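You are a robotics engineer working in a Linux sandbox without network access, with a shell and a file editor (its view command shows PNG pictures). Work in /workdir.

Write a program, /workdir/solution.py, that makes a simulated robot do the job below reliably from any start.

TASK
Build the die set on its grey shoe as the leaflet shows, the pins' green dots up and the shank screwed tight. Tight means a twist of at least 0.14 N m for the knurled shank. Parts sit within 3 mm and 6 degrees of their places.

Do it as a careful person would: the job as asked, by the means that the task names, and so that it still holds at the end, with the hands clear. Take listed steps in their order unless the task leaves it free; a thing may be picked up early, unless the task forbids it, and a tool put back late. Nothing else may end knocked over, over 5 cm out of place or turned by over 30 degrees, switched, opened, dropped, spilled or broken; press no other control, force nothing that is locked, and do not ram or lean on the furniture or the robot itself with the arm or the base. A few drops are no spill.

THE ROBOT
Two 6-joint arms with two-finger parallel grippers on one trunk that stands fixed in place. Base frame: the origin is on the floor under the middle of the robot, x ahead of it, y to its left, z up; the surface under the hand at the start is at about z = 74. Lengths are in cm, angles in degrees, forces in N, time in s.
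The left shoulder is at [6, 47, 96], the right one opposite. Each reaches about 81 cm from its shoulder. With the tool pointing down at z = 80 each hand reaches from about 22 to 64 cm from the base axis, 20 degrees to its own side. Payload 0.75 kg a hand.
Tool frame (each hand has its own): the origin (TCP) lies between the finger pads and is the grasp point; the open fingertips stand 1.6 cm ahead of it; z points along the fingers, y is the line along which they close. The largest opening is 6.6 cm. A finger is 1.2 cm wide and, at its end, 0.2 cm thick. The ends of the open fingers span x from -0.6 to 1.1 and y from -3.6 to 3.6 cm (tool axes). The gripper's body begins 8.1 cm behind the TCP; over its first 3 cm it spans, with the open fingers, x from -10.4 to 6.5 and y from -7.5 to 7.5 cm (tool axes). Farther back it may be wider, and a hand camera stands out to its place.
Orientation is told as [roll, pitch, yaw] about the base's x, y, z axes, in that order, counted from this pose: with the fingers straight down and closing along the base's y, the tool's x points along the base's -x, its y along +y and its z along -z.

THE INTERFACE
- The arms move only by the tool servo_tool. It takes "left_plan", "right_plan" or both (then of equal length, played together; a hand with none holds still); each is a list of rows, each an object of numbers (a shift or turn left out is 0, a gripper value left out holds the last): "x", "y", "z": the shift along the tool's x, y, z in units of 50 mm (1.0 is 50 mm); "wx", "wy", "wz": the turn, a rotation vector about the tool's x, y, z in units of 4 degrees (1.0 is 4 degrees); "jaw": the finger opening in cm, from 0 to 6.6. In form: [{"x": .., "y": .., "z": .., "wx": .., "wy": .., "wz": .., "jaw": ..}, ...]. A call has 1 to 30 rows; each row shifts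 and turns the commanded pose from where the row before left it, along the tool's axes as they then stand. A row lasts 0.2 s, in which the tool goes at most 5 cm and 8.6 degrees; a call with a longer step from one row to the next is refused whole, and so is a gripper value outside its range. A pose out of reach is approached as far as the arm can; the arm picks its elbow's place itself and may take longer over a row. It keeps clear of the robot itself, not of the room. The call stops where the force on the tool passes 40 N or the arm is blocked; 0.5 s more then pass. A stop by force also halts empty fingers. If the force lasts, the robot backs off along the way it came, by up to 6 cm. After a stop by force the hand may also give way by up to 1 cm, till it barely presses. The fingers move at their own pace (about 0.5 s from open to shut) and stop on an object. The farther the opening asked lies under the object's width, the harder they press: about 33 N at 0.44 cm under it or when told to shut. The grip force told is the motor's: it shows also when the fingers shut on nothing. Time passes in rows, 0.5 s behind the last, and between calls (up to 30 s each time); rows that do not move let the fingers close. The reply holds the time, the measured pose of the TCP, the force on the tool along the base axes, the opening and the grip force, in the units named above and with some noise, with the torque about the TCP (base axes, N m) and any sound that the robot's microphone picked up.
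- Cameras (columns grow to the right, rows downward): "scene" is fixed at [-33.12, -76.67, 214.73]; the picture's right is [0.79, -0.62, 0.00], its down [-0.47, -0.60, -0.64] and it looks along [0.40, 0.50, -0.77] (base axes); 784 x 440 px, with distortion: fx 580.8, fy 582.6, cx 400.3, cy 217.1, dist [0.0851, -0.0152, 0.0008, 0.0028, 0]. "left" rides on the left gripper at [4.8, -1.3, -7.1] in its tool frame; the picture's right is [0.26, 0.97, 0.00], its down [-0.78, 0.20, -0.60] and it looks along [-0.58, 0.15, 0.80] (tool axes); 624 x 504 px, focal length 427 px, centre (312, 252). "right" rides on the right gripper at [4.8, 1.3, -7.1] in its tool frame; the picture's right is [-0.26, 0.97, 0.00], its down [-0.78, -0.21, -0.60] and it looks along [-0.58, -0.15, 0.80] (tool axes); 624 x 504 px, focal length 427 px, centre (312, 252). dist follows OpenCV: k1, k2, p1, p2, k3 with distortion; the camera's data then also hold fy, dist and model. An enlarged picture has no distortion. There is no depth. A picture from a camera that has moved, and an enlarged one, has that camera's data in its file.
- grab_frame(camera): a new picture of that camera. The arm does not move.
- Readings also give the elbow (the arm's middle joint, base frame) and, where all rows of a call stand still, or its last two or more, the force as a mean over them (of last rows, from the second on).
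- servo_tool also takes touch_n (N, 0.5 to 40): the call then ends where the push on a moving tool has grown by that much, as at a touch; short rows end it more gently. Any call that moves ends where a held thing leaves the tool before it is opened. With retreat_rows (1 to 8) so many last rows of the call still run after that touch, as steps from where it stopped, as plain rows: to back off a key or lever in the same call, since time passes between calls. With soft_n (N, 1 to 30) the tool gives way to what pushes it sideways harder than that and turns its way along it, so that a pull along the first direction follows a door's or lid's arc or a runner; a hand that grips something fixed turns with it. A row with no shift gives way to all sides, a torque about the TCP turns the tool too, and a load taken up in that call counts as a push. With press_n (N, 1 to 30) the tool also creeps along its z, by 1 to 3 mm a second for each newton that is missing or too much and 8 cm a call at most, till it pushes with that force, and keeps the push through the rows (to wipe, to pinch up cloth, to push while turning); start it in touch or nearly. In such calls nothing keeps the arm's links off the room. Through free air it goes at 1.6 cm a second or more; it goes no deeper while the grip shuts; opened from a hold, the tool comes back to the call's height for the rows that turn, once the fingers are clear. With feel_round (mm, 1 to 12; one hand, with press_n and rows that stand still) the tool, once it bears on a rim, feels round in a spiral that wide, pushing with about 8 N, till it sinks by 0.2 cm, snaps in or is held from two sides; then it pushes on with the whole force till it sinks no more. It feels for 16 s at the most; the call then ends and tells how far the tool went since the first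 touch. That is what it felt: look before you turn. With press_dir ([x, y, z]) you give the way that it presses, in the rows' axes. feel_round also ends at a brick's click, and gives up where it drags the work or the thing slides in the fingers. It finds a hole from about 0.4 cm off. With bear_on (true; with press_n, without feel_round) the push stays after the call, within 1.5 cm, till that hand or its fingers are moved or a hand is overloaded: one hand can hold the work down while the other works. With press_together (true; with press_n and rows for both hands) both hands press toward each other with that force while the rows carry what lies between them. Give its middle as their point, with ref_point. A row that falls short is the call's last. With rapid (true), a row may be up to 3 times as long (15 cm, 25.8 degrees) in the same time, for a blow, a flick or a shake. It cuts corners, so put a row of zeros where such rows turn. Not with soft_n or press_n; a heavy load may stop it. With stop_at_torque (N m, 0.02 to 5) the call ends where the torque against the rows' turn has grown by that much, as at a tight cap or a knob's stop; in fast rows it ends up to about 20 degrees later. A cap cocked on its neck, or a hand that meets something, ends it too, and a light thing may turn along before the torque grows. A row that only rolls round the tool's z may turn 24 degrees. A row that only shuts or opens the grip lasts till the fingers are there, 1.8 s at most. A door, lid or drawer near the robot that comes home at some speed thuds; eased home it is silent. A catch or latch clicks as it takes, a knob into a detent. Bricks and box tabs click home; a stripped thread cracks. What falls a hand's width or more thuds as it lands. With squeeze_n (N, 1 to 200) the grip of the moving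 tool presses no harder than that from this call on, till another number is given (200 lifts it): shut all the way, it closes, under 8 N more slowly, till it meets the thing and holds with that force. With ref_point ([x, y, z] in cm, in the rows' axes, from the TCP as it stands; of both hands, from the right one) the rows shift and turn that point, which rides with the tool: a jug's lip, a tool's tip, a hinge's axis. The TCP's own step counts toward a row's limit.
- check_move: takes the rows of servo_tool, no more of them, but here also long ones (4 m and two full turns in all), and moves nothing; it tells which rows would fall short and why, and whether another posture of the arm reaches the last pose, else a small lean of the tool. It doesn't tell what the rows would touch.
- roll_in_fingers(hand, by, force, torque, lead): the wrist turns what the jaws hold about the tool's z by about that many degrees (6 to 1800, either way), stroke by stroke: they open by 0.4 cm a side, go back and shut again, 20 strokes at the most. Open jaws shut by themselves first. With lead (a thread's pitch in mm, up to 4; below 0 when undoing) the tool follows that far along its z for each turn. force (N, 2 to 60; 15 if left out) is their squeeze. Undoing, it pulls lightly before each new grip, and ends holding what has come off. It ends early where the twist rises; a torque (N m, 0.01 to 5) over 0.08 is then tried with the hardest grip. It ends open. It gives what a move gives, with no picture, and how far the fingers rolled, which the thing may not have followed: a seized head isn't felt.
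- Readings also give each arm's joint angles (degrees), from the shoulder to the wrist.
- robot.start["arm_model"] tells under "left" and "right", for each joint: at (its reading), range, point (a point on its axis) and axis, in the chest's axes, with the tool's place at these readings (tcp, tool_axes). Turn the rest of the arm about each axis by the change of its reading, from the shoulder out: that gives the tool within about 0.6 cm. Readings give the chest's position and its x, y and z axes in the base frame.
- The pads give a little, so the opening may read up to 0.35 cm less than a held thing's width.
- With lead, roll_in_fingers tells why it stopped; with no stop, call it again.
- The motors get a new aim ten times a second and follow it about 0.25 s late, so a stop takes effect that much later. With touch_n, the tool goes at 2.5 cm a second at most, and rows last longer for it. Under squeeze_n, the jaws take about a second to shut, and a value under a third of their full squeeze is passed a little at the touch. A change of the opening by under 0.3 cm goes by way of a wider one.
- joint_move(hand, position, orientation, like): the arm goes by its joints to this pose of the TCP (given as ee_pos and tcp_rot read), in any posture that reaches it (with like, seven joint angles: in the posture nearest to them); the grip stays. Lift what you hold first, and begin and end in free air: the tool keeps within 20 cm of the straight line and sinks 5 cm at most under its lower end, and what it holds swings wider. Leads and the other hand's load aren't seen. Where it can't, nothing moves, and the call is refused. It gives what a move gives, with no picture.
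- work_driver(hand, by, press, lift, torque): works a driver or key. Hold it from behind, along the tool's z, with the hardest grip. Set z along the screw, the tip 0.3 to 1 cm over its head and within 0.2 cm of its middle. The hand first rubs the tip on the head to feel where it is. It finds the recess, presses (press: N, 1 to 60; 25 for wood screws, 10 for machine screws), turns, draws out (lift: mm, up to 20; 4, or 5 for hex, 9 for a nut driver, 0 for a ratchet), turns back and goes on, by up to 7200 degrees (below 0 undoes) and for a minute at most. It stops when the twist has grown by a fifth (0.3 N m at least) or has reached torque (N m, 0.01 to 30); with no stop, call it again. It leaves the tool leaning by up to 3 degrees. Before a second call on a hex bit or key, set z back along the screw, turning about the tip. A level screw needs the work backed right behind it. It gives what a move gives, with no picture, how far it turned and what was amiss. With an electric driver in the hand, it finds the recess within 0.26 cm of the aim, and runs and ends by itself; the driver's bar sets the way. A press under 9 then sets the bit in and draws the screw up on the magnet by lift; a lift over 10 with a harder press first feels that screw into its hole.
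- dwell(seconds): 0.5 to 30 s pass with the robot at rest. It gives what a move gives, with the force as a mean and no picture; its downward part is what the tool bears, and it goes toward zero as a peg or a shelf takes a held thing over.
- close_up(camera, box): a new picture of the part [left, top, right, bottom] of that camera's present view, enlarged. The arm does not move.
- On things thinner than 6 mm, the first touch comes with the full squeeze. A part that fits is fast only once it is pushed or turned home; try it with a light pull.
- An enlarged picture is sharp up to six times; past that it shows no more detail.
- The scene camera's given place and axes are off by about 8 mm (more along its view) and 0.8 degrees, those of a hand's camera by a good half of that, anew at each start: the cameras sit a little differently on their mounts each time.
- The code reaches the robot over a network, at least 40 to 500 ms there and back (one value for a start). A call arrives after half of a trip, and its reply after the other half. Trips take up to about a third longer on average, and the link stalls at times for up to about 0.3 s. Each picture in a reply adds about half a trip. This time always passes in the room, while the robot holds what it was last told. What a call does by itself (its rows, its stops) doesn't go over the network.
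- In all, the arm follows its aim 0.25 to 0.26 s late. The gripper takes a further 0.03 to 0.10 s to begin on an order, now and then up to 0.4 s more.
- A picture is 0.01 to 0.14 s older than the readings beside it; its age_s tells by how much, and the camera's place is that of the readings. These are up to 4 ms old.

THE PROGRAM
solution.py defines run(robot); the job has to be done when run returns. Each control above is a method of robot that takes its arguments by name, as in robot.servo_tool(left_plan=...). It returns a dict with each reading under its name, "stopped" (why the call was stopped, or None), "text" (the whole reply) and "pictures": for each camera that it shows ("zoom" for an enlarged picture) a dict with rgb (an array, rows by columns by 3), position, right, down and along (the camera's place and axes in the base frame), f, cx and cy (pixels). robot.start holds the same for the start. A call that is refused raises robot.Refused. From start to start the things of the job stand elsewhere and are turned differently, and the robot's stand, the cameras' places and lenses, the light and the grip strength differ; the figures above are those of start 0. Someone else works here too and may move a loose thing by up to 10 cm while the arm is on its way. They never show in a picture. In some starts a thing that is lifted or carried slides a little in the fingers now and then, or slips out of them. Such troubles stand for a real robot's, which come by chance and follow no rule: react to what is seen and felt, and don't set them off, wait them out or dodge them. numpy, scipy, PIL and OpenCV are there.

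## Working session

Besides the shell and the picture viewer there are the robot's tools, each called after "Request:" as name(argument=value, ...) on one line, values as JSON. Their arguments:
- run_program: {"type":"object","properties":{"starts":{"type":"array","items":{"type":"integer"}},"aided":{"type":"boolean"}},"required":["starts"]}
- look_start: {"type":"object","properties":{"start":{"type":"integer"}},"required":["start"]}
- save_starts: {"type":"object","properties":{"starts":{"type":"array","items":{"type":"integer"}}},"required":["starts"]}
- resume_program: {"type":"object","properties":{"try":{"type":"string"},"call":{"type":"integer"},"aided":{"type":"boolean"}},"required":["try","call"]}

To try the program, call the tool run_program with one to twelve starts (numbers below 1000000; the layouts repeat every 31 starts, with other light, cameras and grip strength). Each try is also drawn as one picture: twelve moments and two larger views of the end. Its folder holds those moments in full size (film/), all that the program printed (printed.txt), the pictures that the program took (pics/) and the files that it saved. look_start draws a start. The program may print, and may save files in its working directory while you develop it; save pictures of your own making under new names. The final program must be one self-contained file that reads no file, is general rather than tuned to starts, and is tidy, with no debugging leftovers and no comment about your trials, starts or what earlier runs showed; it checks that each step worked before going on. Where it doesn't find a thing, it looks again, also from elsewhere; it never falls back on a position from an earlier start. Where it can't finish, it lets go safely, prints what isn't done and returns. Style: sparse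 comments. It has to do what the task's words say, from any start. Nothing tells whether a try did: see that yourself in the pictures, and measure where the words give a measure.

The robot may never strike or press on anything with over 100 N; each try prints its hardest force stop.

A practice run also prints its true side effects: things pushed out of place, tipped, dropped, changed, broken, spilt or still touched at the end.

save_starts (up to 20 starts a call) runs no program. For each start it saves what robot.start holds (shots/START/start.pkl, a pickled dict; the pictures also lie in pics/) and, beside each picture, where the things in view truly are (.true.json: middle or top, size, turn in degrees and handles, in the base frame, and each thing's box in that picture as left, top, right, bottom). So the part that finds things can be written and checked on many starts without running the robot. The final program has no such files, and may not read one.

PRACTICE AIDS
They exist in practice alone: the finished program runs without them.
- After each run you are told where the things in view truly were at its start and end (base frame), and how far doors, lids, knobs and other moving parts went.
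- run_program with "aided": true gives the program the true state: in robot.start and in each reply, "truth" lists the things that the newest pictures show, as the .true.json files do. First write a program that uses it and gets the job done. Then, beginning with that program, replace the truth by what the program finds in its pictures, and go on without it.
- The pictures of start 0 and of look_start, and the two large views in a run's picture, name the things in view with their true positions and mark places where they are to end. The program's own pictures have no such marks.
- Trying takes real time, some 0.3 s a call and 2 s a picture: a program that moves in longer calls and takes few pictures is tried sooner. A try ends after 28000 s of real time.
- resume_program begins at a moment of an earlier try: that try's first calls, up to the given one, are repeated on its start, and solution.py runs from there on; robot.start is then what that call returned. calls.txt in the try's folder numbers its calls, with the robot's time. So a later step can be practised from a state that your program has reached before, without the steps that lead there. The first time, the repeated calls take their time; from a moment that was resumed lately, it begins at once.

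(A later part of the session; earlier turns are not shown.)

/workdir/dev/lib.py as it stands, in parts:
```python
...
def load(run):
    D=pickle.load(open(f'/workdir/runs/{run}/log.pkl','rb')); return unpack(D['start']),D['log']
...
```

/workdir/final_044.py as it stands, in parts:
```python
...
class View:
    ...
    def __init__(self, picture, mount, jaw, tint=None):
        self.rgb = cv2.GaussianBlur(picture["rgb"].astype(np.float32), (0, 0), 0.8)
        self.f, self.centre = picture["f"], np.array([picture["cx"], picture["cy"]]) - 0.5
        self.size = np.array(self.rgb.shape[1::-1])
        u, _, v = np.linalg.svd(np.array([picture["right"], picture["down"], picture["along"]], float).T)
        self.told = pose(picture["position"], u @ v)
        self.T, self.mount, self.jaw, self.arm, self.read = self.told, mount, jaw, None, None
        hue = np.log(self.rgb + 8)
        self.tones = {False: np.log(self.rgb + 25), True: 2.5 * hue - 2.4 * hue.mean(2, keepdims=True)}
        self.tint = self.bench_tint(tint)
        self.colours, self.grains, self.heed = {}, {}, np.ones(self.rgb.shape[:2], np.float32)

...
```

View /workdir/v/end044a.png

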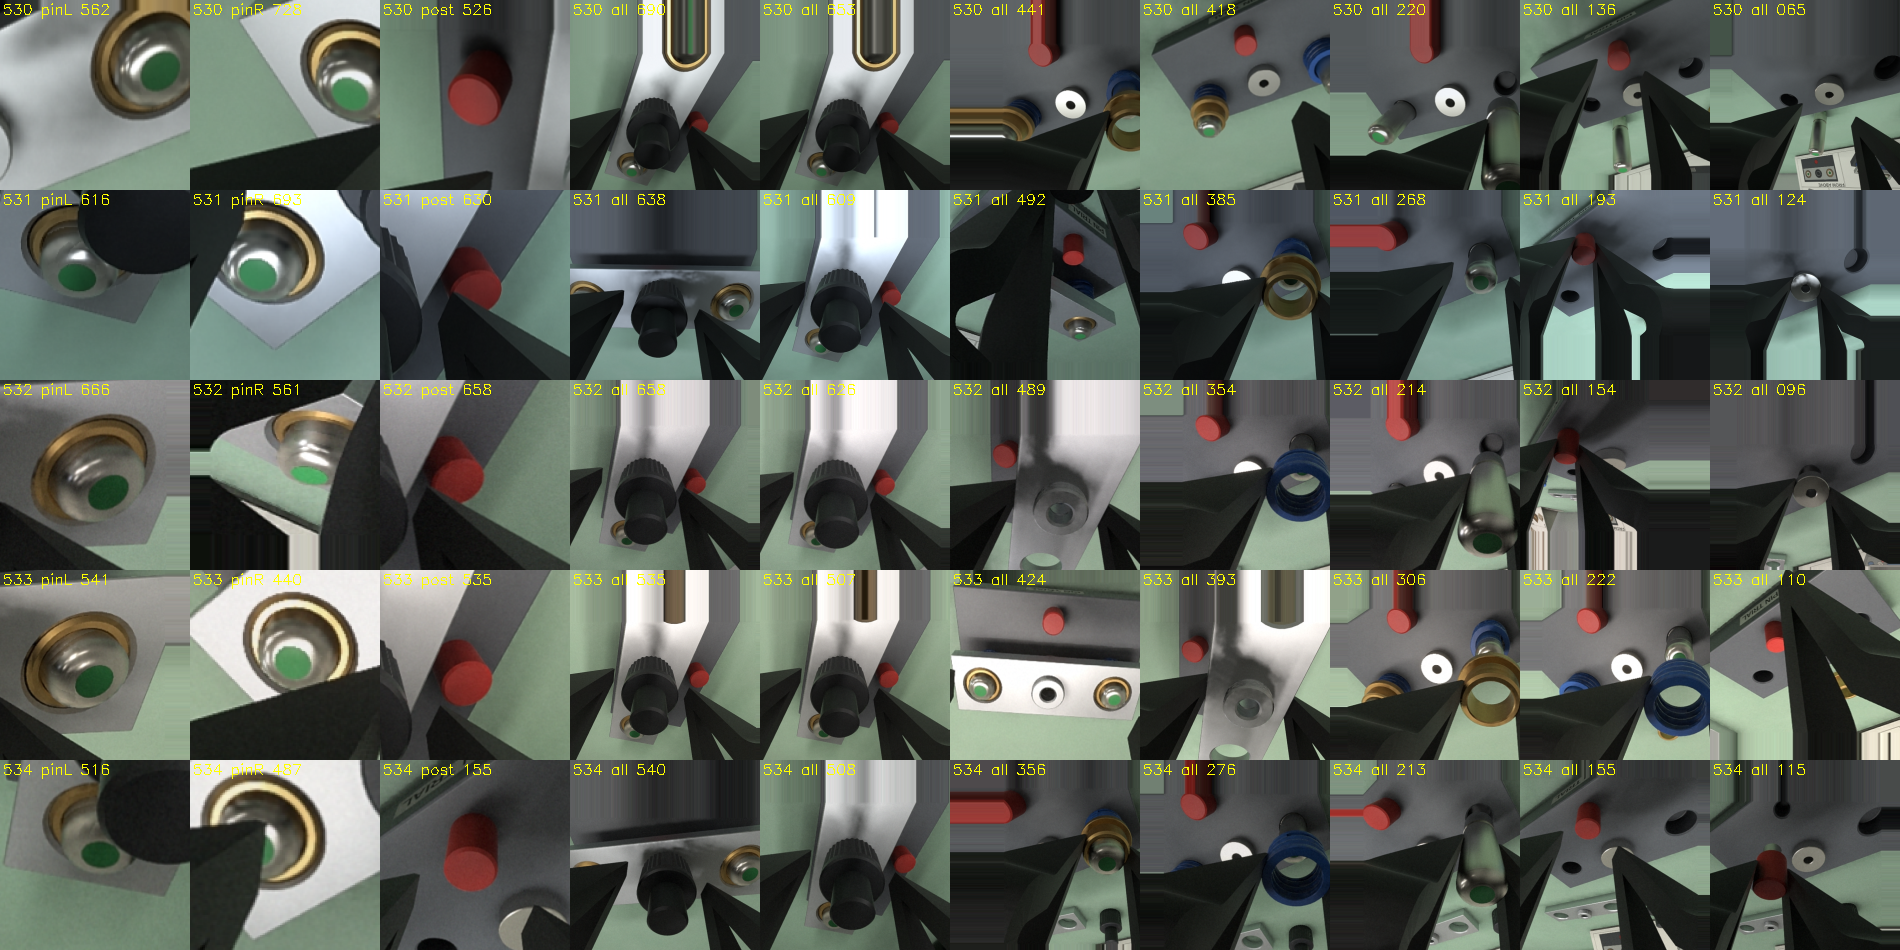

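View /workdir/v/end044b.png

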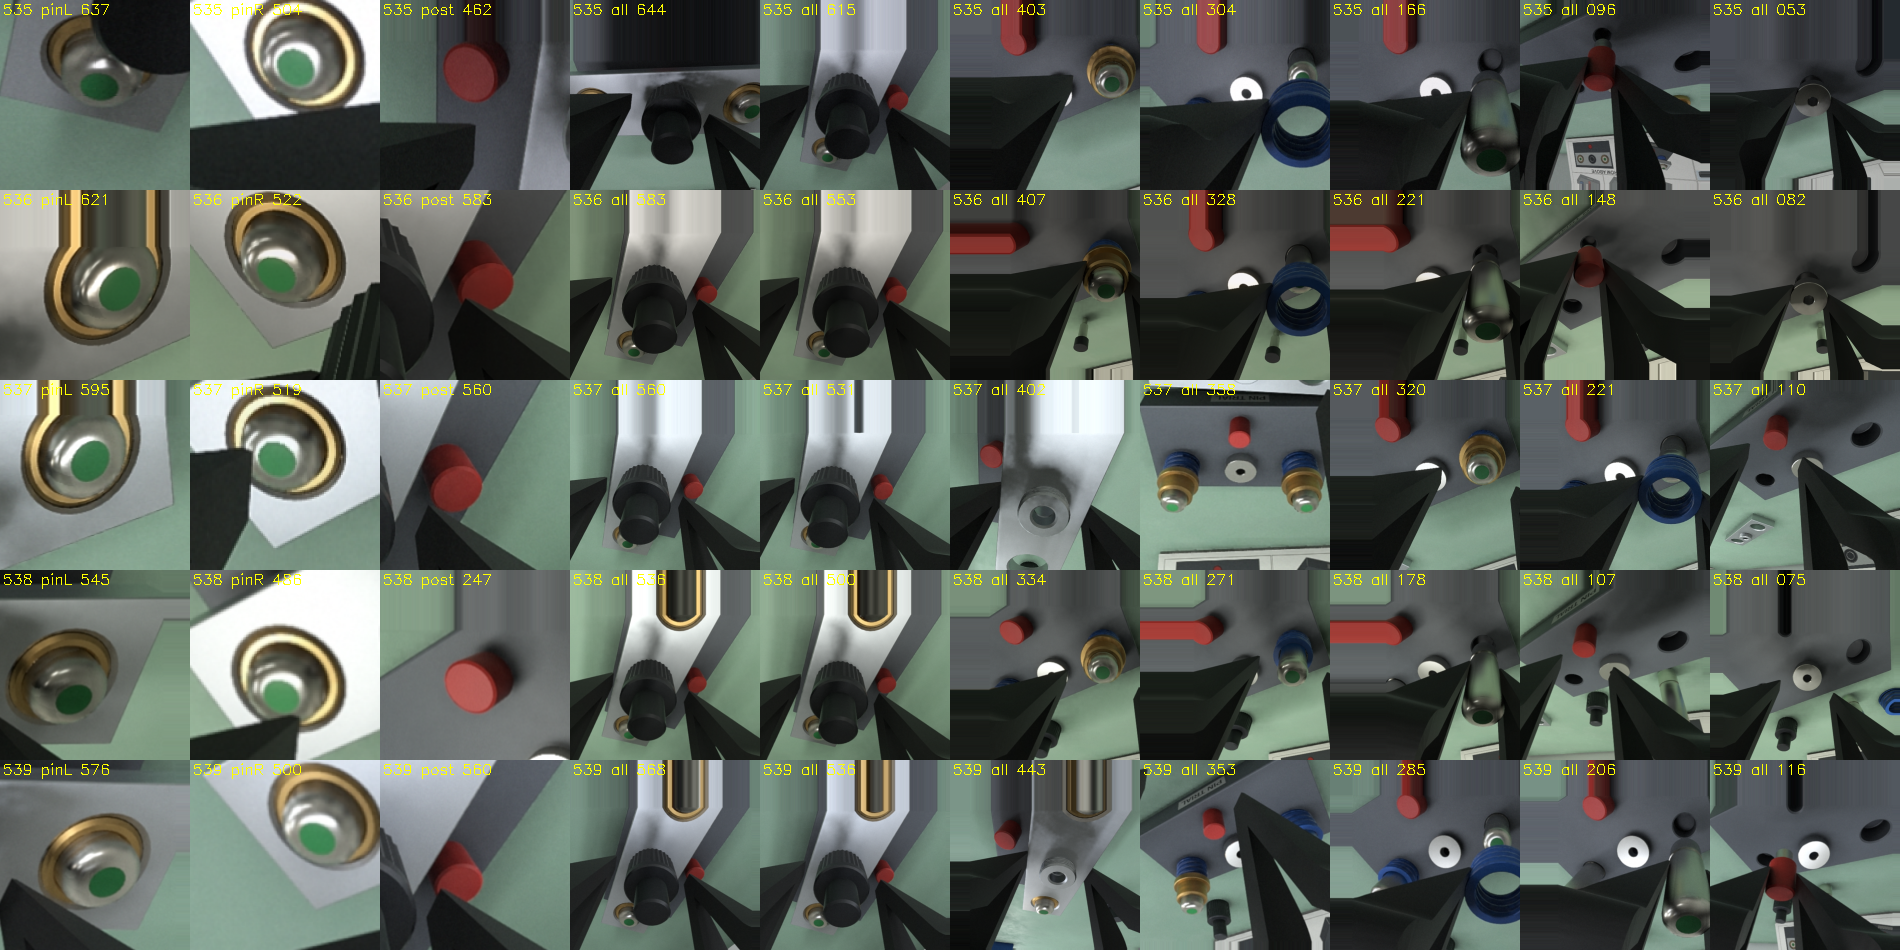

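```bash
cd /workdir && head -5 runs/044_start535/calls.txt; for s in 530 531 532 533 534 535 536 537 538 539; do echo "== $s: $(awk '{print $4}' runs/044_start$s/calls.txt | sort | uniq -c | tr '\n' ' ')"; done; sed -n 1560,1991p solution.py
```

```text
1 3.9 s servo_tool
2 6.8 s servo_tool
3 7.2 s grab_frame
4 9.9 s servo_tool
5 10.3 s grab_frame
== 530:      15 dwell     146 grab_frame     513 servo_tool 
== 531:      36 dwell     127 grab_frame     478 servo_tool 
== 532:      18 dwell     131 grab_frame     496 servo_tool 
== 533:      24 dwell     118 grab_frame     390 servo_tool 
== 534:      15 dwell     106 grab_frame     399 servo_tool 
== 535:      21 dwell     123 grab_frame     480 servo_tool 
== 536:      18 dwell     122 grab_frame     430 servo_tool 
== 537:      15 dwell     122 grab_frame     407 servo_tool 
== 538:      24 dwell     109 grab_frame     403 servo_tool 
== 539:      21 dwell     111 grab_frame     430 servo_tool 
        self.out = arm
        goal = arm.within_reach(arm.reading_for(T))
        for step in (4.0, 2.0, 1.0, 1.0):
            stopped = arm.send(route(self.world, arm, goal), step=step, wait=1, **options)
            self.check_hold(arm)
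            if not stopped and norm(gap(arm.read, goal)[:3]) < 3:
                return True
        return False

    def travel(self, arm, T, **options):
        if not self.gets_to(arm, T, **options):
            arm.wary += 1
            raise Trouble("the arm does not get there")

    def park(self, arm):
        self.out = arm
        self.travel(arm, pose(np.array(PARK) * [1, arm.sign, 1], DOWN))
        self.out = None

    def look(self, arm, **options):
        """Takes a picture into the map. Gives the bodies seen."""
        self.view = arm.picture()
        slid = self.world.follow_slide(self.view) if arm.held else np.zeros(6)
        seen = self.world.update(self.view, **options)
        if norm(slid[:3]) > 1.0 or norm(slid[3:]) > 10 * DEG:
            raise Trouble(f"the {arm.held.kind} has slid in the fingers")
        return seen

    def sees(self, arm, body):
        return body in self.look(arm) and quality(body) + body.fit > (0.9 if lean_of(body.T) < 0.3 else 1.1)

    def survey(self):
        views = []
        self.park(self.arms[1])
        for arm in self.arms:
            own = []
            for xy in SURVEY[arm.side]:
                self.travel(arm, pose([*xy, 104], hand_axes(-15 * DEG * arm.sign, -15 * DEG)), jaw=OPEN)
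                own.append(arm.picture())
                if len(own) == 2:
                    arm.send([], wait=3, jaw=3.5)
                    self.world.set_mount(arm, [own[-1], arm.picture()])
            views += own
        self.world.draw_up(views)
        for xy in itertools.product((54, 30), (-25, 0, 22, 45)):
            if self.world.missing():
                self.look_at(np.r_[xy, TABLE], 30, 10)
        for body in self.world.loose:
            body.checked = True

    def look_at(self, target, distance, slant, turn=0.0, **options):
        """Looks with the nearer hand that can. Gives the bodies seen, or None if neither can."""
        def effort(arm):
            return norm(target[:2] - arm.shoulder[:2]) - (12 if arm is self.out else 0)

        self.patience -= 1
        if self.patience < 0:
            raise Trouble("the search has gone on for too long")
        holding = [arm for arm in self.arms if arm.held]
        for arm in holding or sorted(self.arms, key=effort):
            T = view_pose(self.world, arm, target, distance, slant, turn)
            if T is not None and self.gets_to(arm, T, jaw=None if arm.held else OPEN):
                return self.look(arm, **options)
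        return None

    def seats(self, kind):
        """The poses in which a part of that kind may sit in a hole or on a pin."""
        poses = [shoe.T @ pose(seat) for k, seat, _ in self.steps[:2] if k == kind for shoe in self.world.of("shoe")]
        return poses + self.world.holder_seats(kind)

    def examine(self, kind, at):
        """Looks closely from several sides at what may be the part. Gives it, or None if it is not there."""
        inquiry, body = Inquiry(self.world, kind, self.seats(kind)), Body(kind, pose(at))
        for turn in (35, -35, 0, 70, -70, 15, -15):
            if self.look_at(at, 14 + 1.2 * body.shape.span, 25, turn, enough=1) is None:
                continue
            body = inquiry.add(self.view, self.view.project(at), nearby=body.credit < 0.6)
            looks, at = len(inquiry.pictures), body.middle if body.credit > 0.45 else at
            if body.credit < 0.18 * looks or body.credit > 0.9 and looks > 1 or looks > 2:
                break
        return body if body.credit > 0.44 and len(inquiry.pictures) > 1 else None

    def leads(self, kind):
        """Places at which the last picture may show the part, each after its promise, the best first."""
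        world, view, seats, leads = self.world, self.view, self.seats(kind), []
        for body in [b for b in world.of(kind) if not b.checked]:
            leads.append((0.5 + quality(body), body.middle))
            world.forget(body)
        pixels = [(view.project(Body(kind, T).middle), 0.05) for T in seats if view.shows(T[None, :3, 3])[0]]
        for uv, strength in pixels + strangers(unexplained(view, world), kind):
            if all(promise < 1.2 or norm(view.project(at) - uv) > 75 for promise, at in leads):
                body = Inquiry(world, kind, seats).add(view, uv)
                leads.append((1.5 * strength + body.credit, body.middle))
        return sorted(leads, key=lambda lead: -lead[0])

    def hunt(self, kind, near, everywhere=True):
        """Looks for a missing part round the place given, then all over the bench. A doubtful find has to wait."""
        def trust(body):
            return body.credit - 0.07 * sum(k == kind and norm(xy - body.xy) < 2.5 for k, xy in self.finds)

        world, doubtful, count = self.world, [], len(self.world.of(kind))
        spots = sorted(itertools.product((26, 42, 58), range(-32, 60, 17)), key=lambda xy: norm(xy - near))
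        for slant, turn, enough in ((12, 0, 0.7), (30, -40, 0.55))[:1 + everywhere]:
            sights, tried = [(near, turn), (near, turn + 70)] + [(xy, turn) for xy in spots], []
            for xy, heading in sights if everywhere else sights[:4]:
                if self.look_at(np.r_[xy, TABLE], 30, slant, heading, enough=enough) is None:
                    continue
                if kind in BLOCKS and len(world.of(kind)) > count:
                    return
                for promise, at in [] if kind in BLOCKS else self.leads(kind):
                    fresh = all(norm(at - p) > 2.5 or promise > was + 0.3 for was, p in tried)
                    if fresh and promise > 2 * enough - 0.8:
                        tried.append((promise, at))
                        doubtful += filter(None, [self.examine(kind, at)])
                        if doubtful and trust(doubtful[-1]) > (0.72 if kind in ("pin", "shank") else 0.55):
                            return self.accept(doubtful[-1])
            if everywhere and doubtful and max(map(trust, doubtful)) > enough - 0.25:
                return self.accept(max(doubtful, key=trust))

    def accept(self, body):
        self.finds.append((body.kind, body.xy))
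        self.world.lay(body)

    def take_stock(self, kind):
        """Finds again what has gone from its place, and gives the loose parts of that kind."""
        world = self.world
        for body in [b for b in world.loose if b.kind in GRIPS and not b.checked]:
            world.lose(body)
        for other in world.missing():
            needed = other in ("shoe", kind) and not world.of(other)
            if other in world.missing() and (needed or other in world.lost):
                self.hunt(other, world.lost.get(other, np.array([42.0, 10.0])), needed)
                if other not in world.missing() or not needed:
                    world.lost.pop(other, None)
        return world.of(kind) if world.shoe else []

    # -------- picking and placing

    def holding_turn(self, arm, body, T, hold):
        turn = stance(self.world, arm, body, T, hold, slack=1.5)[1]
        if turn is None:
            raise Trouble(f"the {body.kind} cannot be held there")
        return turn

    def check_hold(self, arm):
        body = arm.held
        if body and arm.jaw < 0.6:
            body.T, arm.held = arm.tool @ arm.grip, None
            self.world.lose(body)
            raise Trouble(f"the {body.kind} has slipped out of the hand")

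    def pick(self, arm, body, hold):
        world, grip, turn = self.world, hold.grip, self.holding_turn(arm, body, body.T, hold)
        over = body.hull[:, 2].max() - apply(body.T @ turn @ inv(grip), PAD)[2] + 0.4

        def above(height):
            return drawn_back(body.T @ turn @ inv(grip), height)

        self.travel(arm, above(over + 5), jaw=opening_at(world, arm, body, above(0), hold.width))
        for height, doubt in ((over + 1.2, 0.4), (0.7, 0.2)):
            world.loosen(body, spread_of(doubt, yaw=2))
            if not self.sees(arm, body):
                world.lose(body)
                raise Trouble(f"the {body.kind} is not where it was")
            arm.settle(above(height), within=0.2, rise=0.35, tries=6)
        if not arm.settle(above(0), within=0.1, rise=0.1) and norm(gap(arm.tool, above(0))[:3]) > 0.3:
            arm.wary += 2
            self.back_off(arm, body, hold.width)
            raise Trouble(f"the hand does not get to the {body.kind}")
        arm.send([], wait=3, jaw=0.0)
        if not -0.45 - 0.4 * (lean_of(body.T) > 0.3) < arm.jaw - hold.width < 0.25 + 0.5 * (lean_of(body.T) > 0.3):
            self.finds += [(body.kind, body.xy)] * (2 if arm.jaw < 0.6 else 0)
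            self.back_off(arm, body, hold.width)
            world.lose(body)
            raise Trouble(f"the fingers did not close on the {body.kind}")
        start, arm.held, self.finds = arm.tool, body, []
        arm.grip = inv(start) @ body.T @ turn
        arm.grip[1, 3] -= apply(arm.grip, apply(inv(grip), PAD))[1]
        world.enter(body, SLIDE + spread_of(0.1, 0.1, 3, 3) * (lean_of(body.T) > DEG))
        X = np.vstack([body.hull, body.T[:3, 3]])
        caught = [h for h in np.arange(0.3, 7, 0.45) if room_for(world, X + max(0.3, h - 0.6) * UP, body).min() < 0.1]
        for height in caught + [max(caught + [1.5]) + 2]:
            arm.edge_to(shifted(start, height * UP), arm.grip[:3, 3])
            self.check_hold(arm)
        self.look(arm)

    def put(self, arm, place, entries=()):
        """Sets the held part down at place(), threading it in at each entry's height above that."""
        body = arm.held
        turn = self.holding_turn(arm, body, place(), Hold(arm.grip, arm.jaw, False))

        def at(height):
            return shifted(place() @ turn @ inv(arm.grip), height * UP)

        def height():
            return (arm.tool @ arm.grip)[2, 3] - place()[2, 3]

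        def sink(to, **options):
            stopped = arm.edge_to(at(to), arm.grip[:3, 3], touching=True, **options)
            self.check_hold(arm)
            return not stopped

        def lower(floor, patience):
            stuck, lowest = 0, height()
            while stuck <= patience and height() > floor + 0.15:
                z = height()
                stride = 0.45 if any(0 < entry - z < 0.6 for entry in entries) else 0.9
                aim = z if stuck else max(z - stride, floor - 0.1)
                if not sink(aim, push=stuck and 1.5 + stuck, stir=0.3 * (stuck > 1)):
                    break
                stuck, lowest = (0, height()) if height() < lowest - 0.15 else (stuck + 1, lowest)

        def thread_in(entry, aside):
            foot = arm.grip[:3, 3]
            arm.settle(shifted(at(entry - 0.05), aside - 0.35 * arm.swoop(foot)), foot, within=0.05)
            for push in (0, 1.5, 3):
                if not sink(entry - 0.3, using=SHOULDER, push=push) or height() < entry - 0.2:
                    break
            return height() < entry - 0.2

        top = max(entries, default=0.0)
        self.travel(arm, at(top + 4))
        self.look(arm)
        stops = arm.stops
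        for attempt in range(8):
            arm.settle(at(top + 1.1), arm.grip[:3, 3], within=0.2, rise=0.35, tries=6)
            if norm(gap(arm.tool, at(top + 1.1))[:3]) > 1.0 or arm.stops > stops + 1:
                arm.wary += 2
                raise Trouble(f"the hand does not get there with the {body.kind}")
            self.look(arm)
            self.check_hold(arm)
            aside = rot_z(2.4 * attempt) @ [(0.05 + 0.02 * attempt) * (attempt > 1), 0, 0]
            if all(thread_in(entry, aside) for entry in entries):
                lower(0, 3 if entries else 1)
                sink(height(), push=2.0)
                self.look(arm)
                home = height() < max(0.3, min(entries, default=0) - 0.8) and lean_of(inv(place()) @ body.T) < 6 * DEG
                if home or attempt and not entries:
                    return self.release(arm)
            for z in np.arange(height() + 0.4, top + 0.6, 0.5):
                arm.edge_to(at(z), arm.grip[:3, 3])
        raise Trouble(f"the {body.kind} does not go in")

    def release(self, arm):
        body = arm.held
        arm.edge_to(arm.tool, touching=True)
        body.T, arm.held = arm.tool @ arm.grip, None
        self.world.enter(body, spread_of(0.7, 0.7, 2, 2 if body.shape.box else 0))
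        self.back_off(arm, body, arm.jaw)

    def back_off(self, arm, body, width):
        arm.send([], wait=3, jaw=opening_at(self.world, arm, body, arm.tool, width))
        arm.edge_to(drawn_back(arm.tool, 3.5), step=1.5)

    def set_down(self, arm, T):
        body = arm.held
        self.put(arm, lambda: T)
        self.world.lay(body)
        if propped(body) > 0.3 or not self.sees(arm, body):
            self.world.lose(body)

    def empty_hands(self):
        for arm in (arm for arm in self.arms if arm.held):
            T = resting_place(self.world, arm)
            if T is None:
                arm.wary = 0.0
                raise Trouble(f"there is no room to put the {arm.held.kind} down")
            self.set_down(arm, T)

    def sits(self, body, seat, arm=None):
        """Whether the part is seen in that seat, at once from the arm given or else from elsewhere."""
        for turn in [None] * bool(arm) + [0, 50, -50]:
            seen = self.look(arm) if turn is None else self.look_at(body.middle, 17, 40, turn) or []
            if body not in self.world.loose or not self.world.shoe:
                break
            off = inv(self.world.shoe.T @ seat) @ body.T
            top = apply(off, body.shape.height * UP) - (body.shape.height + 0.1) * UP
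            in_place = norm(top[:2]) < 0.35 and abs(top[2]) < 0.3 and lean_of(off) < 4 * DEG
            if body in seen and quality(body) > 0.6 and in_place:
                self.world.build_in(body, seat)
                return True
        return False

    def advance(self, bodies):
        """Takes one of the parts a stage nearer to its seat. Gives the step that this completes, if any."""
        world, (kind, seat, entries) = self.world, self.steps[0]
        for step, body in itertools.product(self.steps[:2], bodies):
            there = step[0] == kind and norm(body.middle - Body(kind, world.shoe.T @ pose(step[1])).middle) < 0.9
            if there and self.sits(body, pose(step[1])):
                return step
        goal = world.shoe.T @ pose(seat)
        bodies = sorted(world.of(kind), key=lambda b: -norm(b.middle - self.arms[0].shoulder) - 30 * b.hull[:, 2].min())
        for slack, body in itertools.product((0.0, 1.0), bodies):
            carry = Planner(world, body, slack).next_carry(goal)
            if carry:
                break
        else:
            for body in bodies:
                world.lose(body)
            for arm in self.arms:
                arm.wary /= 2
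            raise Trouble(f"no hand can take the {kind}")
        self.pick(carry.arm, body, carry.hold)
        if carry.goal is not goal:
            return self.set_down(carry.arm, carry.goal)
        shoe = world.shoe
        self.put(carry.arm, lambda: shoe.T @ pose(seat), entries)
        return self.steps[0] if self.sits(body, pose(seat), carry.arm) else world.lose(body)

    def build_next(self):
        kind, last = self.steps[0][0], "it does not stay there"
        for arm in self.arms:
            arm.wary = 0.0
        for _ in range(12):
            try:
                self.empty_hands()
                bodies = self.take_stock(kind)
                if not bodies:
                    last = "it or the shoe is not to be found"
                    break
                done = self.advance(bodies)
                if done:
                    return self.steps.remove(done)
            except Trouble as trouble:
                print(f"Setback: {trouble}.")
                last = trouble
            if self.patience < 0:
                break
        raise Trouble(f"the {kind} did not get to its place: {last}")

    # -------- screwing

    def around_shank(self, arm, roll, height=0.0):
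        """The tool's pose round the knurl with the wrist rolled so far: upright, or as nearly so as the arm reaches."""
        knurl = apply(self.world.built[-1].T, (GRIPS["shank"][0][0] + height) * UP)
        for lean in np.arange(0, 15, 0.25) * DEG:
            R = hand_axes(arm.heading_to(knurl), lean)
            T = pose(knurl - TIP_Z * R[:, 2], R)
            q = arm.joints(arm.reading_for(T))
            if q[2] > 27 * DEG:
                break
        return T @ pose(0, rot_z(roll - q[5]))

    def close_in_on_shank(self, arm, roll, height):
        self.look(arm)
        T = self.around_shank(arm, roll, height)
        arm.settle(T, np.zeros(3), within=0.2 if height else 0.09, rise=0.35 if height else 0.2)
        if norm(gap(arm.tool, T)[:3] * [1, 1, 0.4]) > 0.4 + 0.3 * height:
            raise Trouble("the hand does not get to the shank")

    def stroke(self, arm, snug):
        """Grips the shank and turns it on. Gives whether it has got snug or, if it was that, tight."""
        body, width, start = self.world.built[-1], GRIPS["shank"][0][1], -(20 if snug else 130) * DEG
        arm.roll(start - 6 * DEG - arm.joints(arm.read)[5])
        self.close_in_on_shank(arm, start, 0.0)
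        if snug:
            arm.roll(4 * DEG)
            friction = max(0.03, arm.twist())
        arm.send([], wait=3, jaw=0.0)
        if abs(arm.jaw - width) > 0.3:
            raise Trouble("the fingers did not close on the shank")
        if snug:
            twists = [0.0]
            for _ in range(15):
                arm.roll(3 * DEG, touching=True)
                twists.append(arm.twist() - friction)
                if sum(t > TIGHT for t in twists) > 2 or twists[-1] > 1.45 * TIGHT or arm.jaw < width - 0.25:
                    break
            self.twist = np.mean(sorted(twists)[-2:])
            done = self.twist > TIGHT
        else:
            done = bool(arm.roll(-2 * start, 9 * DEG, touching=True, stop_at_torque=0.08))
        body.seat[2, 3] = max(SHANK_HOME, body.seat[2, 3] - PITCH * (arm.joints(arm.read)[5] - start) / (2 * np.pi))
        arm.send([], wait=3, jaw=width + WIDE)
        return done

    def screw_down(self, arm):
        """Turns the shank stroke by stroke till the wrist feels it tight."""
        opening, snug = GRIPS["shank"][0][1] + WIDE, False
        self.travel(arm, self.around_shank(arm, 0, 8), jaw=opening)
        try:
            for height in (4.5, 0.5):
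                self.close_in_on_shank(arm, 0, height)
            for _ in range(12):
                was_snug, snug = snug, self.stroke(arm, snug)
                if was_snug and snug:
                    return
            raise Trouble("its twist does not rise")
        finally:
            arm.send([], wait=3, jaw=opening)
            arm.edge_to(self.around_shank(arm, arm.joints(arm.read)[5], 5), step=1.5)

    def tighten(self):
        arm, shank, last = self.arms[0], self.world.built[-1], "it is not seen to sit on the plate"
        for _ in range(3):
            try:
                self.screw_down(arm)
                shank.seat[2, 3] = SHANK_HOME
                if self.sees(arm, shank):
                    return
            except Trouble as trouble:
                print(f"Setback: {trouble}.")
                last = trouble
        raise Trouble(f"the shank does not get tight: {last}")

    def withdraw(self):
        """Lets go of what is still held, on whatever is below it if need be, and takes the hands away."""
        with contextlib.suppress(Trouble):
            self.empty_hands()
        for arm in (arm for arm in self.arms if arm.held):
            drop = apply(arm.tool @ arm.grip, arm.held.shape.hull)[:, 2].min() - TABLE
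            arm.send([shifted(arm.read, -drop * UP)], step=0.5, touch_n=10)
            self.release(arm)
        if self.out:
            self.park(self.out)


def run(robot):
    job = Job(robot)
    try:
        job.survey()
        while job.steps:
            job.build_next()
        job.tighten()
        print(f"The die set is built, and its shank is tightened with {job.twist:.2f} N m.")
    except (Trouble, robot.Refused) as trouble:
        undone = [step[0] for step in job.steps] + ["tightening the shank"]
        print(f"Stopped, as {trouble}. Not done: {', '.join(undone)}.")
    try:
        job.withdraw()
    except (Trouble, robot.Refused) as trouble:
        print("Could not take the hands away:", trouble)
```

```bash
cd /workdir && cat > dev/endcheck.py <<'E'
"""endcheck.py run start:x,y ...: late crops of both pins, the plate's middle, the post and the springs"""
import sys, glob, json, cv2, numpy as np
def proj(J,X):
    d=np.array(X)-J['position']; z=d@J['along']
    return np.array([J['cx']+J['f']*(d@J['right'])/z, J['cy']+J['f']*(d@J['down'])/z]), z
out=[]
for a in sys.argv[2:]:
    s,xy=a.split(':'); x,y=map(float,xy.split(','))
    F=[f for f in sorted(glob.glob(f'runs/{sys.argv[1]}_start{s}/pics/*.png')) if 'scene' not in f]; got=[]
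    for f in F[::-1][7:]:
        J=json.load(open(f[:-4]+'.json')); p,z=proj(J,(x,y,82))
        if z<3 or not (20<p[0]<604 and 20<p[1]<484): continue
        im=cv2.copyMakeBorder(cv2.imread(f),400,400,400,400,0); r=min(390,int(3.2*J['f']/z))
        t=cv2.resize(cv2.getRectSubPix(im,(2*r,2*r),tuple(map(float,p+400))),(130,130),interpolation=cv2.INTER_AREA)
        t=(255*(t/255)**0.7).astype(np.uint8); cv2.putText(t,f"{s} {f.split('/')[-1][:3]}",(2,12),0,0.45,(0,255,255),1); got.append(t)
    got=(got+[np.zeros((130,130,3),np.uint8)]*13)[:13]; out.append(np.hstack(got[::-1]))
cv2.imwrite('v/punch.png',np.vstack(out))
E
python3 dev/endcheck.py 044 530:51.8,10.5 531:46.8,10.5 532:41.8,15.5 533:41.8,10.5 534:36.8,10.5 535:46.8,10.5 536:46.8,10.5 537:41.8,15.5 538:41.8,15.5 539:41.8,15.5
```

```text
(no output)
```

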